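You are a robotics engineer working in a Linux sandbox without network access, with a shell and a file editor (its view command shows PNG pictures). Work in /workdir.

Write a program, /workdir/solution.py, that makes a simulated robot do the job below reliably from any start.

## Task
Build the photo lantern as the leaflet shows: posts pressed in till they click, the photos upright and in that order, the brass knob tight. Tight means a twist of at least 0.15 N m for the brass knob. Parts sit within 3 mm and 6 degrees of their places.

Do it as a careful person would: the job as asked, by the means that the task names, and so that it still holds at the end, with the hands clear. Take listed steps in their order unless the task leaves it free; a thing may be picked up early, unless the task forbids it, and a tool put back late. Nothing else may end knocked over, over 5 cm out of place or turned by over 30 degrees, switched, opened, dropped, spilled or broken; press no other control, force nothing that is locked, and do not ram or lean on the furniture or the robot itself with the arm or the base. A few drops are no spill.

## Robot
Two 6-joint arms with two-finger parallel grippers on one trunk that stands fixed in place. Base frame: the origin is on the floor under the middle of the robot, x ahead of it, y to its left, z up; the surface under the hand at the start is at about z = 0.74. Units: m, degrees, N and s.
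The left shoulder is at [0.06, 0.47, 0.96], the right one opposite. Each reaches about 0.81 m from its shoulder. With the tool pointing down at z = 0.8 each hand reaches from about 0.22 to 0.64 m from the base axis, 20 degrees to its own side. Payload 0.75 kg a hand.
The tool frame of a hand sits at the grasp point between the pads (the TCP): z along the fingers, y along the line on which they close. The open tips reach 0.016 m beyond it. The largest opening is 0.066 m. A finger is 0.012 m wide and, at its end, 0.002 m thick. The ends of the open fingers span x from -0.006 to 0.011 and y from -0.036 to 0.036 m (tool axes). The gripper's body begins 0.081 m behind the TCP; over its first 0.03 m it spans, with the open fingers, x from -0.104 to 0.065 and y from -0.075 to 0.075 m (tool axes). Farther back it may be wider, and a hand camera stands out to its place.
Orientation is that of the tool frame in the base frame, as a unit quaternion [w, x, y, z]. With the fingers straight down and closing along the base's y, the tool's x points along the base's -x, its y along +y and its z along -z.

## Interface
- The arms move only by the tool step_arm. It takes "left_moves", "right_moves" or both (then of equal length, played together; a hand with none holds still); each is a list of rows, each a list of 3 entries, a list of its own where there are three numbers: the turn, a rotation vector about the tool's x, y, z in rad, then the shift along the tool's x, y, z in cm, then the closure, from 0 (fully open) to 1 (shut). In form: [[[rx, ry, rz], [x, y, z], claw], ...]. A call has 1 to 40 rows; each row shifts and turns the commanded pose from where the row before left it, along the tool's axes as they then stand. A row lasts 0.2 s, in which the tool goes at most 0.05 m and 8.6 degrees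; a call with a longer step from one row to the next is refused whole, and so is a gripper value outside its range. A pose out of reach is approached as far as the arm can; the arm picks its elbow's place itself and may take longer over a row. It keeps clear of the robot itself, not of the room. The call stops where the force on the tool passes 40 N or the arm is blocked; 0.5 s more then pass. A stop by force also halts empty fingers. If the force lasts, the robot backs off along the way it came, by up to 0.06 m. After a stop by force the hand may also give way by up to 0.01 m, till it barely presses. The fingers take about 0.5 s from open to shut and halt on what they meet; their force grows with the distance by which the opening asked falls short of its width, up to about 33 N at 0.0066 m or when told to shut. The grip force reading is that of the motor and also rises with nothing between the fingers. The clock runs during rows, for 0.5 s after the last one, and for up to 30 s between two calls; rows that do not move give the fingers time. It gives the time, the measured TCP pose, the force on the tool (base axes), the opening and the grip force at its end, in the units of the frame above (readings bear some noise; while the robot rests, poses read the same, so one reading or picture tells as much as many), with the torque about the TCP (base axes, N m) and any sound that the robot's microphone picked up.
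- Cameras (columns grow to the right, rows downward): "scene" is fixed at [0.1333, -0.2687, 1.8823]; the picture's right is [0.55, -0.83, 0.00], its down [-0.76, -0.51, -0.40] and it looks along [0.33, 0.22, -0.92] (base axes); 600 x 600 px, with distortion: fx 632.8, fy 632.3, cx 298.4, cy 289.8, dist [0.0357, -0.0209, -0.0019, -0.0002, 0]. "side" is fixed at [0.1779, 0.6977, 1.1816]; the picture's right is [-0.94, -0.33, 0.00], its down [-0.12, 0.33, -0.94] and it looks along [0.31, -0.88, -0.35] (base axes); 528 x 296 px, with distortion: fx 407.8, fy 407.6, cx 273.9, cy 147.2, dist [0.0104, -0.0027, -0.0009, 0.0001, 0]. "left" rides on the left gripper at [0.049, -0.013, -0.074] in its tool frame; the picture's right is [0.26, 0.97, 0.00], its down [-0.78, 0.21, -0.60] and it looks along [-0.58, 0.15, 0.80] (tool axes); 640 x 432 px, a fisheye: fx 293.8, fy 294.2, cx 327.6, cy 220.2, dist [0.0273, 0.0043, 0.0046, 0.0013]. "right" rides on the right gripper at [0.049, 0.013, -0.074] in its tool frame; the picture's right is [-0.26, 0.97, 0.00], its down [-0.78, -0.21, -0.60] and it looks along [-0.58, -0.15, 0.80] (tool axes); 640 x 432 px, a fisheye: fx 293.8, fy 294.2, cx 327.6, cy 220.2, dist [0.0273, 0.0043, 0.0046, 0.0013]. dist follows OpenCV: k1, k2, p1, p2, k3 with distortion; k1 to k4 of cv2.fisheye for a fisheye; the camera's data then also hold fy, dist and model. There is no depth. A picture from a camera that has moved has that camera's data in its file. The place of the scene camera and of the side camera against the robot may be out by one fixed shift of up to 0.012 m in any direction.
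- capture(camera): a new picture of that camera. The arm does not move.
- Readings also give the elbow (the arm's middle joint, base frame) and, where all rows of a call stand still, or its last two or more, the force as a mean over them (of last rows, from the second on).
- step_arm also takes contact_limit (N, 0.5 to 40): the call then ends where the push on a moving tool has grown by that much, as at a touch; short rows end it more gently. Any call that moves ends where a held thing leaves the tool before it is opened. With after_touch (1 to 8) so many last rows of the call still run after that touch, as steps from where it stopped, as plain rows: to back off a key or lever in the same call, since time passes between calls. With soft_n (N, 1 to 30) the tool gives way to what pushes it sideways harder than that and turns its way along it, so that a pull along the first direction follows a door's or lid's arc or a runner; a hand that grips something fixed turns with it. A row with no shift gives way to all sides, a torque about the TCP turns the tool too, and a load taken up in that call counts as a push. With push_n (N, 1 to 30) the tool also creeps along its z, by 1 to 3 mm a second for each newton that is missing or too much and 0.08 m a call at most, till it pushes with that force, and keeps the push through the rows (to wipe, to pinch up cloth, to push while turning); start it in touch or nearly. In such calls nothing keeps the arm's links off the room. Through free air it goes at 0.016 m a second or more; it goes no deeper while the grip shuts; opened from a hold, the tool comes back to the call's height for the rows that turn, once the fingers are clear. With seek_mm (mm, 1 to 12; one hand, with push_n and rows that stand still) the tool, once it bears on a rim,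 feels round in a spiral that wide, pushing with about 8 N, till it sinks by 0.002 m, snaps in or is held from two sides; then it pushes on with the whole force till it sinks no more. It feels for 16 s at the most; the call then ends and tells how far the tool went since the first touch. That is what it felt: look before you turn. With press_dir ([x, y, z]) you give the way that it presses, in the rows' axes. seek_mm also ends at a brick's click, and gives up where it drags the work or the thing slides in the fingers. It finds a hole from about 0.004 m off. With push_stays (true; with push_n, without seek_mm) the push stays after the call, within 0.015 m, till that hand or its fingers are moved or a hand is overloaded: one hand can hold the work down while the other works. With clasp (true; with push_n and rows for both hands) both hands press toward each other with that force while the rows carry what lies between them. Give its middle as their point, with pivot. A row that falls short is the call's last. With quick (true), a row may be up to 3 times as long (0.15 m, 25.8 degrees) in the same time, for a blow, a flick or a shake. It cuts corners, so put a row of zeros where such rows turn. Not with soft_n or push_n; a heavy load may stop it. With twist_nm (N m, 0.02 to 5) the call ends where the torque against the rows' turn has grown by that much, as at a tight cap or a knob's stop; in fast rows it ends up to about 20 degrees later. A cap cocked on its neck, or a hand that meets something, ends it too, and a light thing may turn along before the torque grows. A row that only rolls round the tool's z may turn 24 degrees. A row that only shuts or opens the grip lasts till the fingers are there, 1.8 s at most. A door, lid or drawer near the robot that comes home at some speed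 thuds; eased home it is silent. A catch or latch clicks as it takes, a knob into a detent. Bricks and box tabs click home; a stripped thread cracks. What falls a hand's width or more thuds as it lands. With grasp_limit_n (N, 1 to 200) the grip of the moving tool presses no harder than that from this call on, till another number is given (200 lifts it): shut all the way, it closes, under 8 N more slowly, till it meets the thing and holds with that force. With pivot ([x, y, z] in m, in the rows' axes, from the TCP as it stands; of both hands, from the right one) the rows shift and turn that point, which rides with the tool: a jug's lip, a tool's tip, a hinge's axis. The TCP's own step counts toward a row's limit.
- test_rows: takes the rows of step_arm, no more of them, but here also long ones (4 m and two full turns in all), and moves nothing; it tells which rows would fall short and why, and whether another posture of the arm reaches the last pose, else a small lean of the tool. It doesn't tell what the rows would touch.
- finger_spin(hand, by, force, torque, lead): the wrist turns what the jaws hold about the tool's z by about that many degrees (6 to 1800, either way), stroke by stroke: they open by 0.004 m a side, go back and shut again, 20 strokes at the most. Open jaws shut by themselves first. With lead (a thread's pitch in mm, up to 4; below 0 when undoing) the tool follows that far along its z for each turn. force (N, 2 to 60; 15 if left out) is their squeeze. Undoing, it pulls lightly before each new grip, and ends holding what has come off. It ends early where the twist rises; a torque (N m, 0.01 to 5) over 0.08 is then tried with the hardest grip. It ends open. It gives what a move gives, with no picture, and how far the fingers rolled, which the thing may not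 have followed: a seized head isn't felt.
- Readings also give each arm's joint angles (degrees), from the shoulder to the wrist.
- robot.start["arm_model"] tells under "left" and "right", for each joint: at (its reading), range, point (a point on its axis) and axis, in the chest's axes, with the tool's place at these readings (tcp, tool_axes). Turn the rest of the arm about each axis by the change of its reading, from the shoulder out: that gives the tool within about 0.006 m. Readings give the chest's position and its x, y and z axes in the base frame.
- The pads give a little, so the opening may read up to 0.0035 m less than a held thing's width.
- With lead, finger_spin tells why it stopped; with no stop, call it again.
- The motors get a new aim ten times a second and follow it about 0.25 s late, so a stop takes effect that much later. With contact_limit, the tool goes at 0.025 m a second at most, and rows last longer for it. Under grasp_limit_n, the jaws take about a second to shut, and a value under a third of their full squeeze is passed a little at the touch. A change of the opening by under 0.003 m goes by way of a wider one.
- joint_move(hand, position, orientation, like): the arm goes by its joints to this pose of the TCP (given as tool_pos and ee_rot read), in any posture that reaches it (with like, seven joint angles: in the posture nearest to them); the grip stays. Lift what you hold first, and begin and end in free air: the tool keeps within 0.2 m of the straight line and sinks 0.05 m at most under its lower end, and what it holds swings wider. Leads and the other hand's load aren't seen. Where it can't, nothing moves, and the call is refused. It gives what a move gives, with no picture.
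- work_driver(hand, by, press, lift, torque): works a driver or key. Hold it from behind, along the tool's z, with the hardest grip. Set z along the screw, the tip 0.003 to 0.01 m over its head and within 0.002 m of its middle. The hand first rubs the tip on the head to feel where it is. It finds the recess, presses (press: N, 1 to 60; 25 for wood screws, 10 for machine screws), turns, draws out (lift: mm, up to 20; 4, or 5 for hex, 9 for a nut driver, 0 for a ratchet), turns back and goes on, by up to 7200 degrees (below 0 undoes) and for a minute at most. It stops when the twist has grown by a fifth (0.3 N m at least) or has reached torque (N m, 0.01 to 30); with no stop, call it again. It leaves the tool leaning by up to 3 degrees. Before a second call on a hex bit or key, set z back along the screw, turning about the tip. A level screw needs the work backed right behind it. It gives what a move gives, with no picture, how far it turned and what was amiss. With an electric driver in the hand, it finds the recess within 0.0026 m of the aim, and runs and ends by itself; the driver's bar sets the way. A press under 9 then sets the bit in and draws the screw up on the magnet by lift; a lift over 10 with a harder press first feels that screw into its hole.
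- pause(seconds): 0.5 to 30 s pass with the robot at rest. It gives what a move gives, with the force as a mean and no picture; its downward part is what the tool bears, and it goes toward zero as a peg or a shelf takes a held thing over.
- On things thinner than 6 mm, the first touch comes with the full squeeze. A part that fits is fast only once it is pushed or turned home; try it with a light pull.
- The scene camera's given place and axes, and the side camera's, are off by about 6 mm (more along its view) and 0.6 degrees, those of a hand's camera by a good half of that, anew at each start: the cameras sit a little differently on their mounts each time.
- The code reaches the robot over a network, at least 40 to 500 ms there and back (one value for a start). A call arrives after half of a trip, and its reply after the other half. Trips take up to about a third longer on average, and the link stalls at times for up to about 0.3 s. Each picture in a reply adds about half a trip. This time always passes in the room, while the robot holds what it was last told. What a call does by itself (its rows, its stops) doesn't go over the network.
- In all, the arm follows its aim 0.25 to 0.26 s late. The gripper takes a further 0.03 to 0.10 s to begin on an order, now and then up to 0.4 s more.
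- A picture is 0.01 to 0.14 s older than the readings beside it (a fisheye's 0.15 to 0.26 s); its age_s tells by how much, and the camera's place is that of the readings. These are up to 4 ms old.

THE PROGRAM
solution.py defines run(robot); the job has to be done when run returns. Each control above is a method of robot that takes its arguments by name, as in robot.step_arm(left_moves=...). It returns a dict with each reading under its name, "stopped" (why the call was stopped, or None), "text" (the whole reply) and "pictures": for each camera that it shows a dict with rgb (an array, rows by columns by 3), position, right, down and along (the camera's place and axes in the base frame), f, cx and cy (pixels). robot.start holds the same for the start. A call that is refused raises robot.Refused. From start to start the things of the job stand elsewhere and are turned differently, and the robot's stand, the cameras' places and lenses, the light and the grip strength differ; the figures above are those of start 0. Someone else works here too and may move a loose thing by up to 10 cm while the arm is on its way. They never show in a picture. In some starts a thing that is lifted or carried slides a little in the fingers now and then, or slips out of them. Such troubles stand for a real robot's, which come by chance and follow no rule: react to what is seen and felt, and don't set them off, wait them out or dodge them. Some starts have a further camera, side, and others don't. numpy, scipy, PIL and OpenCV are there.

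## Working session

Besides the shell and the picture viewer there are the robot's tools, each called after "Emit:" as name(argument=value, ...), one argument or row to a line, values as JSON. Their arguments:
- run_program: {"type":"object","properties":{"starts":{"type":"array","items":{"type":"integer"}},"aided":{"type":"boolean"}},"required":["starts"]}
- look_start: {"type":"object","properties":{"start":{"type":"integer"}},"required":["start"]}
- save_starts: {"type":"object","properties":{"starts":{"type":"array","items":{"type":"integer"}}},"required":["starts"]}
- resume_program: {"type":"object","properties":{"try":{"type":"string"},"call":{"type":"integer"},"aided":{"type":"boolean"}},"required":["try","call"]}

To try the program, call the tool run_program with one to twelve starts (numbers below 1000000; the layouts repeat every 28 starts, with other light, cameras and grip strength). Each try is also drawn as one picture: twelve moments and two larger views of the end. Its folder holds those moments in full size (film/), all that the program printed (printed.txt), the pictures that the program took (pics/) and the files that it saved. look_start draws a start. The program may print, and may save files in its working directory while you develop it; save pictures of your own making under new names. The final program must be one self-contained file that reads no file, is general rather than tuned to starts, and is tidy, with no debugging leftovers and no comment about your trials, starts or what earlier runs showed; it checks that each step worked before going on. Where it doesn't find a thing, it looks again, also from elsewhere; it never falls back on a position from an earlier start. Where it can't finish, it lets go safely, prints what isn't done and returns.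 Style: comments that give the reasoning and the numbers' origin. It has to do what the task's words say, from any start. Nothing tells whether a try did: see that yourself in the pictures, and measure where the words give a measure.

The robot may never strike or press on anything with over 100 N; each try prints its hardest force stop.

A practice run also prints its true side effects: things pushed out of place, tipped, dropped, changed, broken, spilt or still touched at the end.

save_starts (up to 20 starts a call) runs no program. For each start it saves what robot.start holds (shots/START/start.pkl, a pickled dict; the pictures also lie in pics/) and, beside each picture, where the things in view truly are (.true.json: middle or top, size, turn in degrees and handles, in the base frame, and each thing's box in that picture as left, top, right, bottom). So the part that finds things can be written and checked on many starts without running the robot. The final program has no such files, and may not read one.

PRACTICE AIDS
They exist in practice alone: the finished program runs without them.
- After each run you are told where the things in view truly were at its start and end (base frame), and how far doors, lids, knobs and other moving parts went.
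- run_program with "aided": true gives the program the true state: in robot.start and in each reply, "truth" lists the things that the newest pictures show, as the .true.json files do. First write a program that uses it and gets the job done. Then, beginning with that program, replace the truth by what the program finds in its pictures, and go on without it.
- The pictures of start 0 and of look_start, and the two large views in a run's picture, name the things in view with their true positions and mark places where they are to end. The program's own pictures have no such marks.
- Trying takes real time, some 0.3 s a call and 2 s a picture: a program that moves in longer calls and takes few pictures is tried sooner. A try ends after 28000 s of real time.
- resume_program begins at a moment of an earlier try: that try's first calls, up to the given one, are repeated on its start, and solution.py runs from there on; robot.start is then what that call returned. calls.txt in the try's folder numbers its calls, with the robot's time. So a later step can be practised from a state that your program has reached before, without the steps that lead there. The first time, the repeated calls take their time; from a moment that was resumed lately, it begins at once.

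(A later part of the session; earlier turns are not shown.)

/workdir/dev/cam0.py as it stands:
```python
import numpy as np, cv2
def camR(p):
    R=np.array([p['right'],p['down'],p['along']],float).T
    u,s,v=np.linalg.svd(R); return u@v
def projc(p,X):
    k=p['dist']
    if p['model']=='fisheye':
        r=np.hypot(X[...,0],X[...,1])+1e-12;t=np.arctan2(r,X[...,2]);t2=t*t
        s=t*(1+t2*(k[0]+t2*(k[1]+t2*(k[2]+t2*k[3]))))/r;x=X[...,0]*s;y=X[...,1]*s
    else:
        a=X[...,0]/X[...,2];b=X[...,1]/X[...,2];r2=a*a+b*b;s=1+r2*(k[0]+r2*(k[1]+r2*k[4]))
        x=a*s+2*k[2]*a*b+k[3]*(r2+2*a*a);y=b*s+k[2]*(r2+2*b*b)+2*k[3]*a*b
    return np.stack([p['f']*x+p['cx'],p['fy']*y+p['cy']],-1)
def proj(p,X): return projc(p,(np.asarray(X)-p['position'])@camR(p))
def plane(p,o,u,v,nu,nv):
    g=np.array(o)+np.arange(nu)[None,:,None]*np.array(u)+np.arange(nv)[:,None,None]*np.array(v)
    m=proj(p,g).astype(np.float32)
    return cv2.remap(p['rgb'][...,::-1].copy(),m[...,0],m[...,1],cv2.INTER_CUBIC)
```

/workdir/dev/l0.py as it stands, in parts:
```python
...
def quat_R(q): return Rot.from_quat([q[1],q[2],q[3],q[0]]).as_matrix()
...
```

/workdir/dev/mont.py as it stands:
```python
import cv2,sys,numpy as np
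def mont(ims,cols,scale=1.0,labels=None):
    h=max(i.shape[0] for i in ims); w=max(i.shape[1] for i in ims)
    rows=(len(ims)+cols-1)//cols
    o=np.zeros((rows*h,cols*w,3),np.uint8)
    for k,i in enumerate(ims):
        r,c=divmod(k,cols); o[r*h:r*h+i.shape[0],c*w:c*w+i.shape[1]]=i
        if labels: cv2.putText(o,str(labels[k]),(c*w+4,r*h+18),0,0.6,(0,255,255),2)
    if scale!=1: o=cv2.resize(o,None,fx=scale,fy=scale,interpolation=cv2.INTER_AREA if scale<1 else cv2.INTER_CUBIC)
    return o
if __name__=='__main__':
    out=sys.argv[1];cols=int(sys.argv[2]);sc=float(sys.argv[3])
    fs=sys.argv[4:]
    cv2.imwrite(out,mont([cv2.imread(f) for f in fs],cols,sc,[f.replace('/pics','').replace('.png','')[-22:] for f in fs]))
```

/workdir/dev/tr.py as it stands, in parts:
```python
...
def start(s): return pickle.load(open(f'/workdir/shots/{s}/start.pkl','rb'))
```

View /workdir/tmp/a.png

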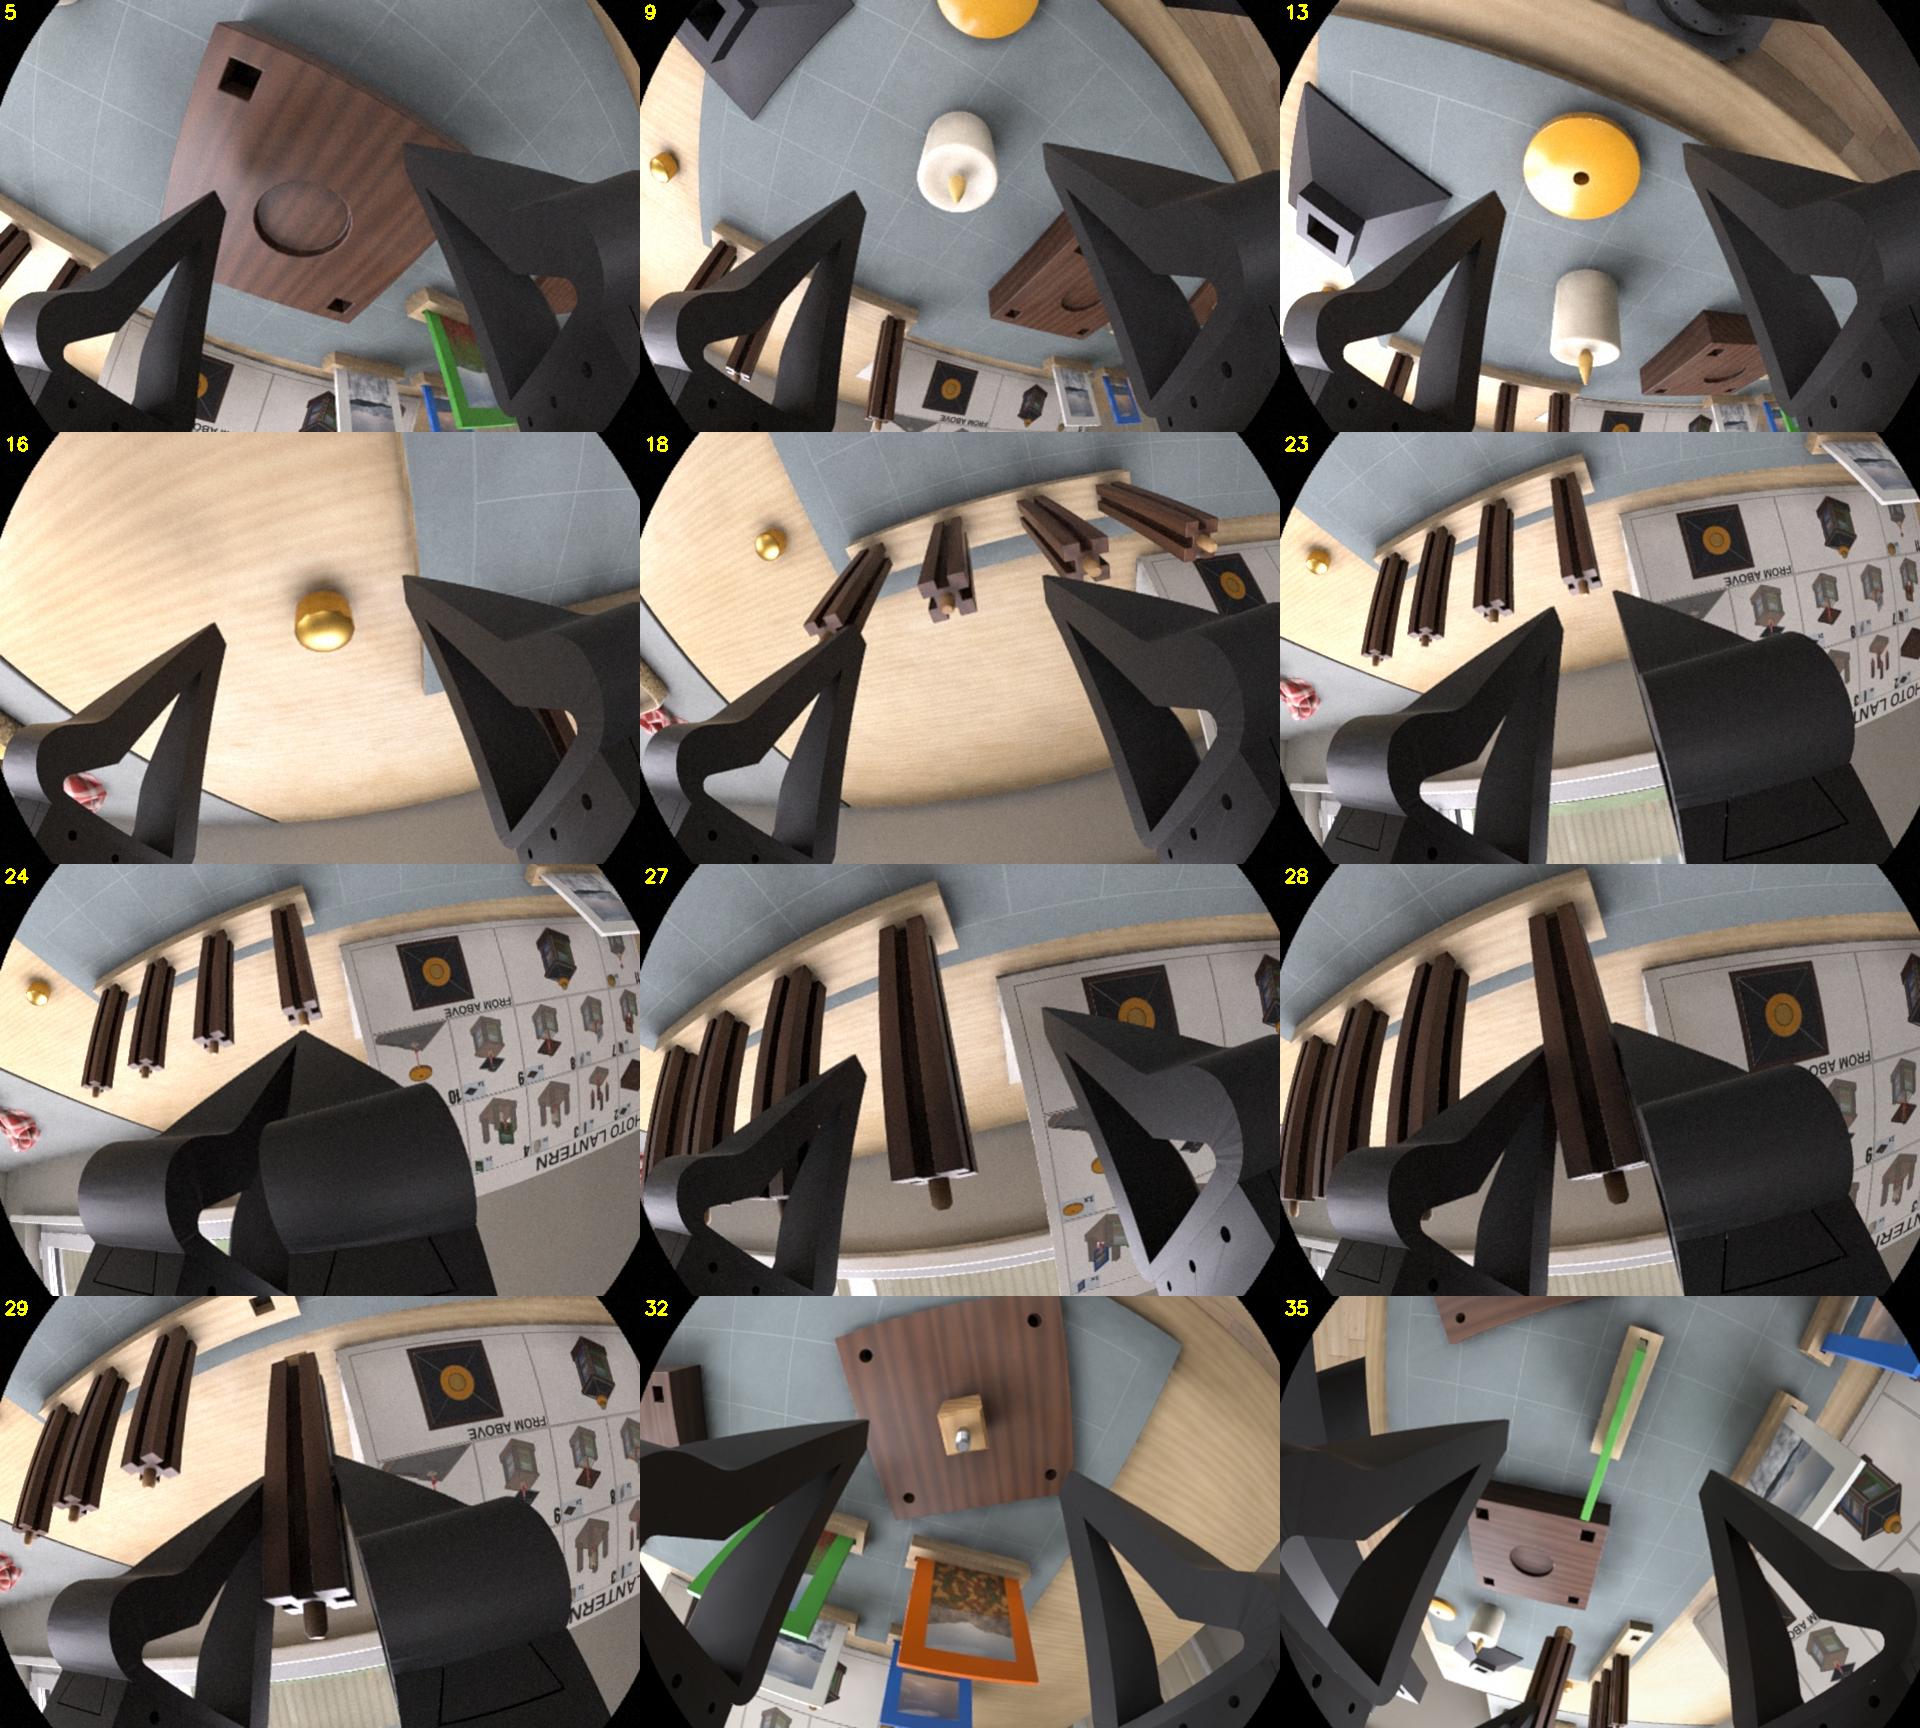

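View /workdir/tmp/b.png

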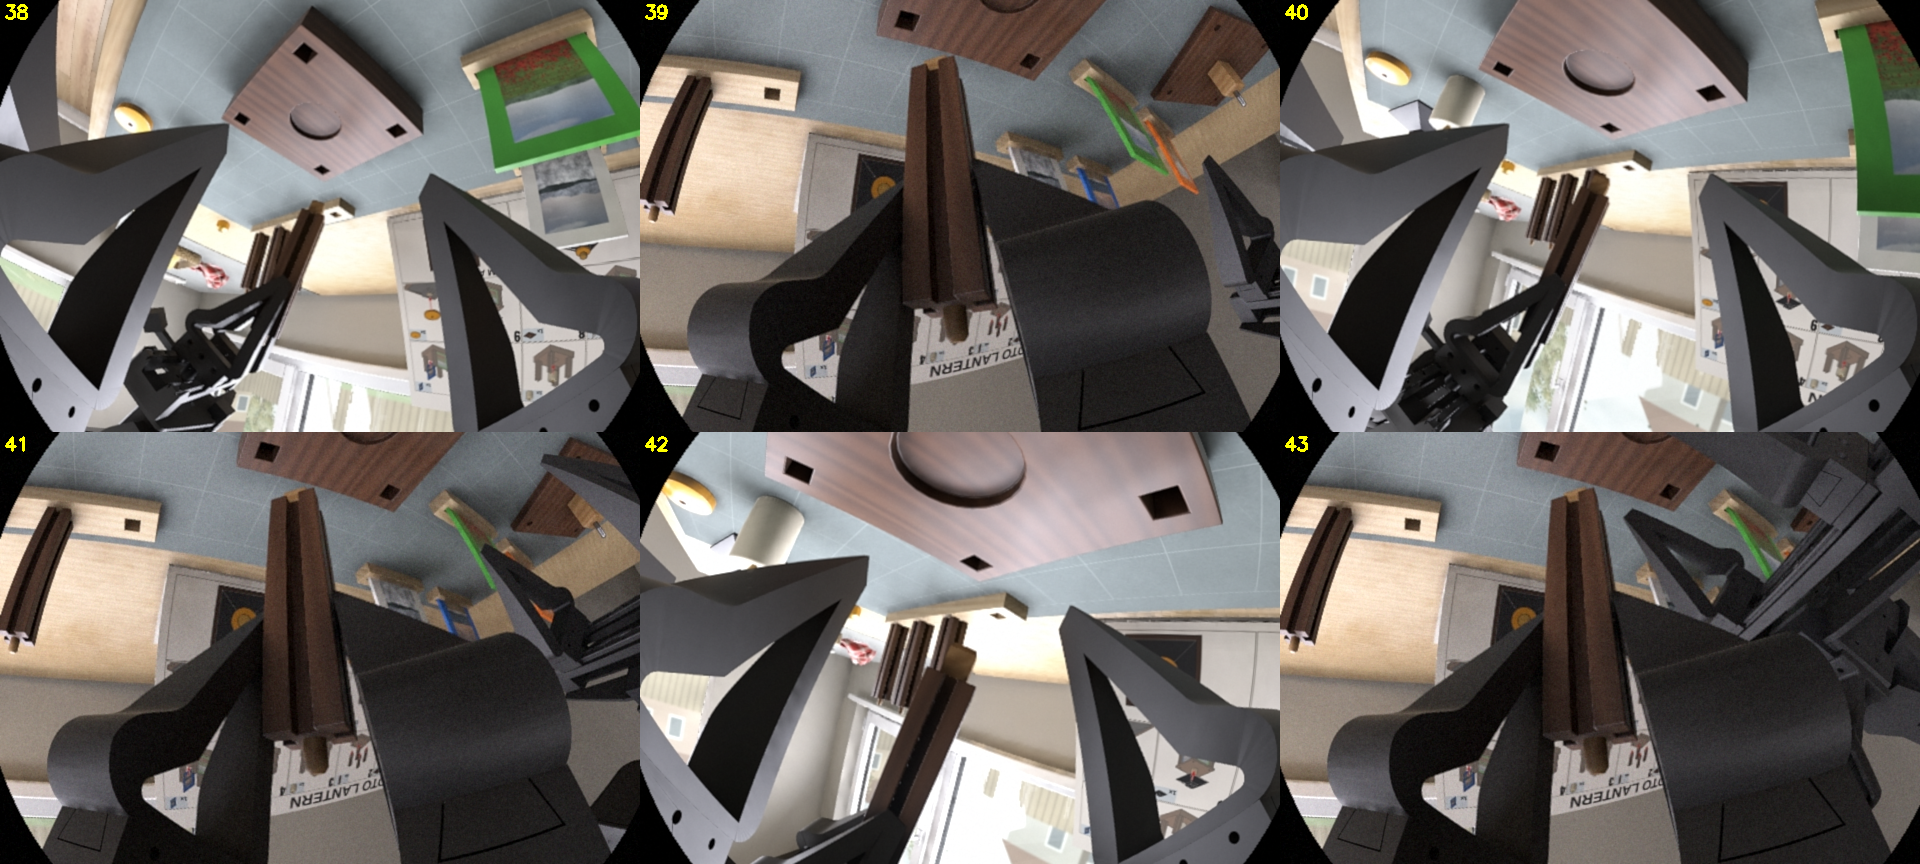

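```bash
cd /workdir; cat >> dev/mont.py <<'E'
def zoom(im,x0,y0,x1,y1,s,grid=20,gamma=1.0):
    c=cv2.resize(np.ascontiguousarray(im[y0:y1,x0:x1]),None,fx=s,fy=s,interpolation=cv2.INTER_CUBIC)
    if gamma!=1: c=(255*(c/255.)**gamma).astype(np.uint8)
    if grid:
        for x in range(-(-x0//grid)*grid,x1,grid):
            X=int((x-x0+.5)*s);cv2.putText(c,str(x),(X-12,10),0,.35,(0,0,255),1)
            for y in range(-(-y0//grid)*grid,y1,grid): cv2.circle(c,(X,int((y-y0+.5)*s)),1,(0,0,255),-1)
        for y in range(-(-y0//grid)*grid,y1,grid): cv2.putText(c,str(y),(0,int((y-y0+.5)*s)+4),0,.35,(0,0,255),1)
    return c
E
python3 - <<'E'
import sys; sys.path.insert(0,'dev')
import pickle,cv2; from mont import *
log,shots=pickle.load(open('runs/005_start35/rec.pkl','rb'))
cv2.imwrite('tmp/a.png',zoom(shots[25][1]['rgb'][...,::-1],0,120,640,432,2.6,20,.6))
E
```

```text
(no output)
```

View /workdir/tmp/a.png

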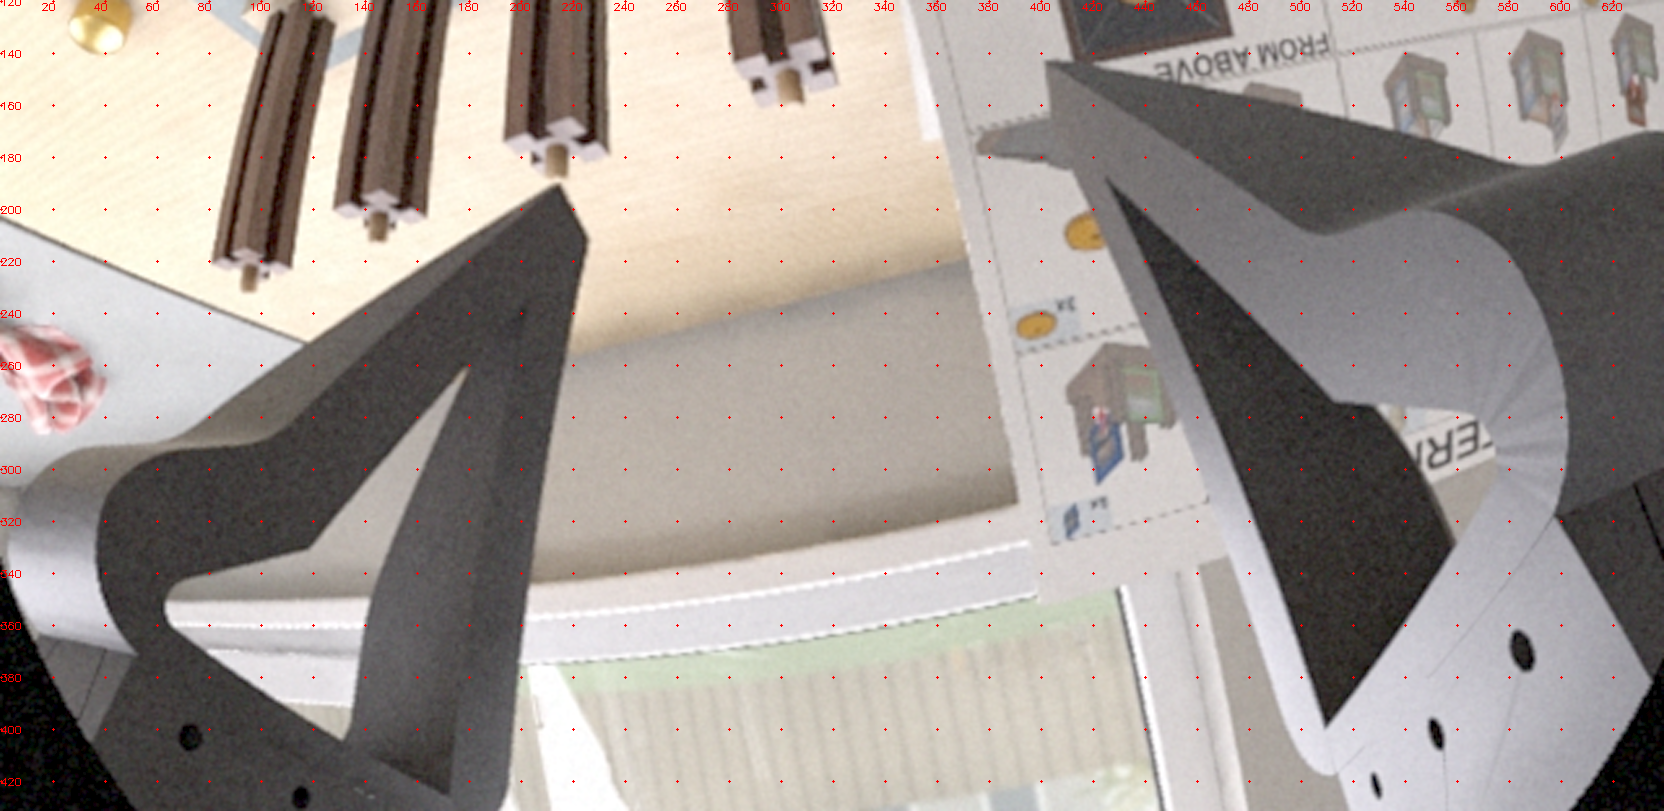

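```bash
cd /workdir; python3 - <<'E'
import sys; sys.path.insert(0,'dev')
from cam0 import *; from tr import *; from l0 import *
from scipy.optimize import least_squares
np.set_printoptions(precision=4,suppress=True)
M={}
for h in ('left','right'):
  P=[];Q=[]
  for s in range(40):
    d=start(s);p=d['pictures'][h];R=quat_R(d[h+'_ee_rot'])
    P.append(R.T@(p['position']-d[h+'_tool_pos']));Q.append(R.T@camR(p))
  M[h]=np.mean(P,0),Rot.from_matrix(Q).mean().as_matrix();print(h,np.mean(P,0),np.std(P,0),M[h][1].T)
log,shots=pickle.load(open('runs/005_start35/rec.pkl','rb'))
for c,p,o,t in shots[1:30:4]:
    R=quat_R(o[c+'_ee_rot']);print(R.T@(p['position']-o[c+'_tool_pos']),p['age_s'])
A=np.array([(215,190),(226,212),(102,289),(173,425),(119,330),(73,403),(115,426),(52,371),(65,289)],float)
B=np.array([(402,143),(403,166),(508,210),(510,399),(513,274),(585,370),(552,401),(598,318),(590,183)],float)
p=shots[25][1];c,R=M['right']
def pts(x):
    X=np.c_[x[4::2],np.full(9,.033),x[5::2]];X[8,1]+=x[3];return X
def f(x):
    X=pts(x);cc=c+x[:3]
    return np.r_[(projc(p,(X*[1,-1,1]-cc)@R)-A).ravel(),(projc(p,(X-cc)@R)-B).ravel(),(X[0,0]+X[1,0])*1e4,(X[:2,2].max()-.016)*1e4]
r=least_squares(f,np.zeros(22));print(r.x[:4],pts(r.x),r.fun.round(1))
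def back(u,y):
    g=least_squares(lambda v:projc(p,(np.array([v[0],y,v[1]])-c-r.x[:3])@R)-u,[0,0]);return g.x
for u in [(503,410),(450,270),(545,200),(580,220),(600,265),(427,189),(570,280),(640,390)]: print(u,back(u,.033))
E
```

```text
left [ 0.0486 -0.0129 -0.0736] [0.0003 0.0002 0.0005] [[ 0.2563  0.9666  0.0002]
 [-0.7758  0.2058 -0.5964]
 [-0.5765  0.1527  0.8027]]
right [ 0.0486  0.013  -0.0747] [0.0004 0.0003 0.0005] [[-0.2562  0.9666  0.0005]
 [-0.7758 -0.2054 -0.5966]
 [-0.5766 -0.1533  0.8025]]
[ 0.0482  0.0137 -0.0749] 0.21
[ 0.0489  0.0125 -0.0747] 0.227
[ 0.0485  0.013  -0.0747] 0.224
[ 0.0488  0.0129 -0.0739] 0.215
[ 0.0481  0.0131 -0.0755] 0.199
[ 0.0483  0.0127 -0.0753] 0.215
[ 0.0481  0.0132 -0.0745] 0.195
[ 0.0478  0.0128 -0.0747] 0.208
[-0.0063  0.0026  0.0059  0.0143] [[ 0.0045  0.033   0.0155]
 [-0.0045  0.033   0.016 ]
 [ 0.0185  0.033  -0.0417]
 [-0.0108  0.033  -0.0563]
 [ 0.0108  0.033  -0.0457]
 [ 0.014   0.033  -0.062 ]
 [ 0.0042  0.033  -0.0619]
 [ 0.0198  0.033  -0.0596]
 [ 0.0193  0.0473 -0.0411]] [ 4.8 -1.7  4.8 -3.7  0.9 -1.  -0.9 -0.4  1.   0.6 -2.9 -1.6 -1.8 -1.5
 -3.8 -1.6 -0.1 -0.3 11.3 -2.1 13.  -0.5  1.4  0.3 -1.5  0.7  1.2 -0.7
 -2.9  1.6 -2.4  1.5 -3.2  1.7  0.1  0.2 -0.  -0. ]
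(503, 410) [-0.0158 -0.0568]
(450, 270) [-0.0183 -0.018 ]
(545, 200) [ 0.0245 -0.0483]
(580, 220) [ 0.026  -0.0536]
(600, 265) [ 0.0244 -0.0573]
(427, 189) [-0.0061  0.0036]
(570, 280) [ 0.0199 -0.055 ]
(640, 390) [ 0.0203 -0.0667]
```

```bash
cd /workdir; python3 - <<'E'
import sys; sys.path.insert(0,'dev')
import pickle,cv2; from mont import *
log,shots=pickle.load(open('runs/005_start35/rec.pkl','rb'))
cv2.imwrite('tmp/a.png',mont([zoom(shots[i][1]['rgb'][...,::-1],0,130,640,432,2.2,20,.5) for i in (22,23)],1))
E
```

```text
(no output)
```

View /workdir/tmp/a.png

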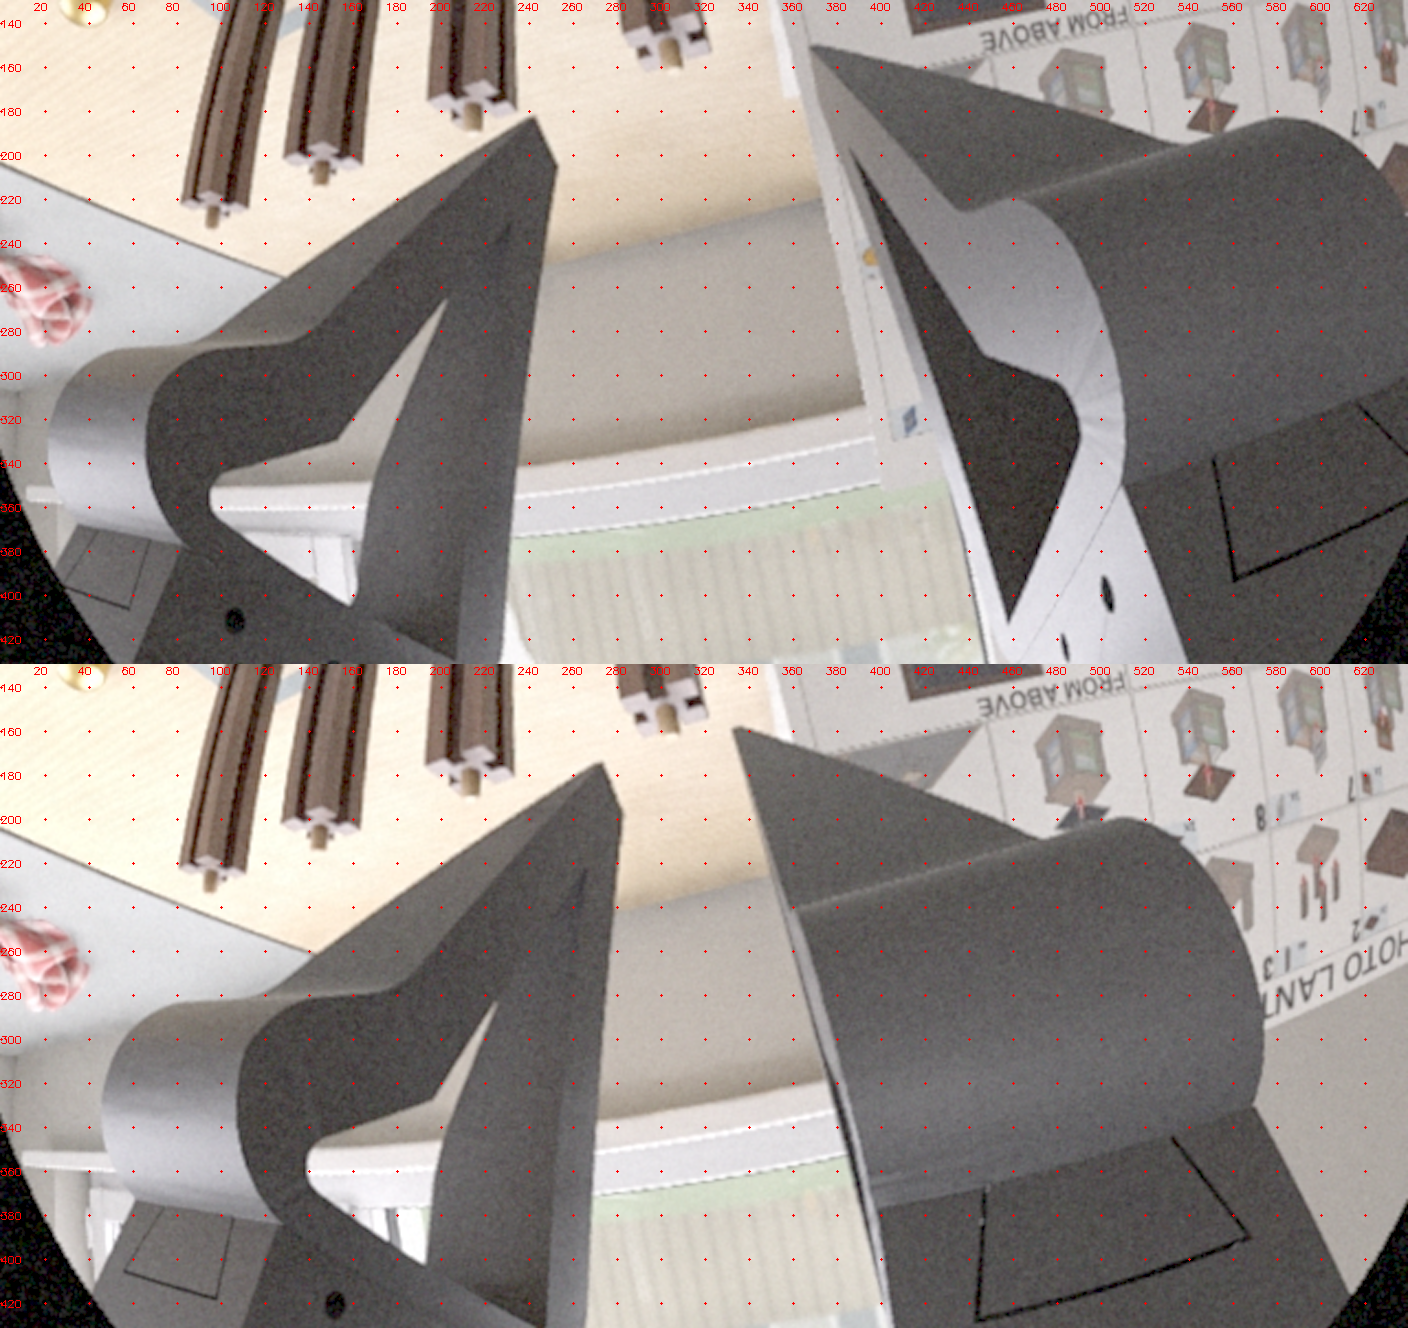

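```bash
cd /workdir; python3 - <<'E'
import sys; sys.path.insert(0,'dev')
from cam0 import *; from tr import *; from l0 import *
from scipy.optimize import least_squares
np.set_printoptions(precision=1,suppress=True,linewidth=200)
log,shots=pickle.load(open('runs/005_start35/rec.pkl','rb'))
p=shots[25][1];c=np.array([.0486,.013,-.0742]);R=np.array([[-0.2562,0.9666,0],[-0.7758,-0.2056,-0.5965],[-0.5766,-0.153,0.8026]]).T
W=[.0655,.0428,.0202]
obs={'tipn-':(-1,[(215,190),(243,182),(273,174)]),'tipf-':(-1,[(226,212),(253,205),(282.5,198)]),'kink-':(-1,[(102,289),(134,284),(177,278)]),'wk-':(-1,[(119,330),(154,329),(197,326)]),'sc-':(-1,[(73,403),(106,411),(152,420.5)]),'kn-':(-1,[(52,371),(85,378),(127,384)]),'ok-':(-1,[(65,289),(89,285),(119,280)]),
'tipn+':(1,[(402,143),(368,149.5),(332.5,158)]),'kink+':(1,[(508,210),(440,225),(361,241)]),'wk+':(1,[(513,274),(447,291)]),'sc+':(1,[(585,370),(502.5,399)]),'kn+':(1,[(598,318),(510,349),(398,376)]),'wb+':(1,[(510,399),(458,413)]),'ok+':(1,[(590,183),(540,195),(474,209)]),'okn+':(1,[(640,300),(570,330)])}
for n,(s,u) in obs.items():
    u=np.array(u,float);w=np.array(W[:len(u)] if n!='okn+' else W[1:])
    r=least_squares(lambda x:(projc(p,(x+np.c_[0*w,s*w/2,0*w]-c)@R)-u).ravel(),[0,0,-.02])
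    print(n,r.x*1000,r.fun)
E
```

```text
tipn- [ 9.8 -6.  12.1] [ 0.1 -0.  -0.1  0.1  0.  -0.1]
tipf- [ 0.3 -5.9 11.5] [-0.1 -0.1  0.1  0.1 -0.1 -0. ]
kink- [ 20.5 -11.8 -42.6] [-0.4  0.1  0.7  0.2 -0.3 -0.3]
wk- [ 12.  -11.1 -47.2] [ 0.1 -0.2 -0.2 -0.2  0.1  0.4]
sc- [ 13.8 -12.9 -65.9] [-0.3 -0.5  0.6  0.3 -0.3  0.1]
kn- [ 20.5 -12.8 -63. ] [ 0.5  0.5 -0.9 -0.5  0.3  0. ]
ok- [ 21.8 -27.2 -42.1] [-0.  -0.1 -0.   0.   0.   0.1]
tipn+ [10.3 -5.5 11.8] [ 0.2 -0.5 -0.5  0.5  0.3 -0. ]
kink+ [ 20.9   0.6 -42.5] [ 0.7 -0.7 -1.5  0.2  0.8  0.5]
wk+ [ 11.4   0.6 -47. ] [ 0.  0. -0. -0.]
sc+ [ 13.2   2.6 -65.6] [-0.1 -0.3  0.1  0.3]
kn+ [ 20.6   2.5 -62.8] [ 0.5 -0.5 -0.9  0.6  0.4 -0.2]
wb+ [-15.7   1.7 -59.1] [-0. -0.  0.  0.]
ok+ [ 21.5  17.9 -41.5] [ 0.8 -0.5 -1.5 -0.1  0.7  0.5]
okn+ [ 19.3  22.  -62.3] [ 0.1  0.1 -0.  -0.1]
```

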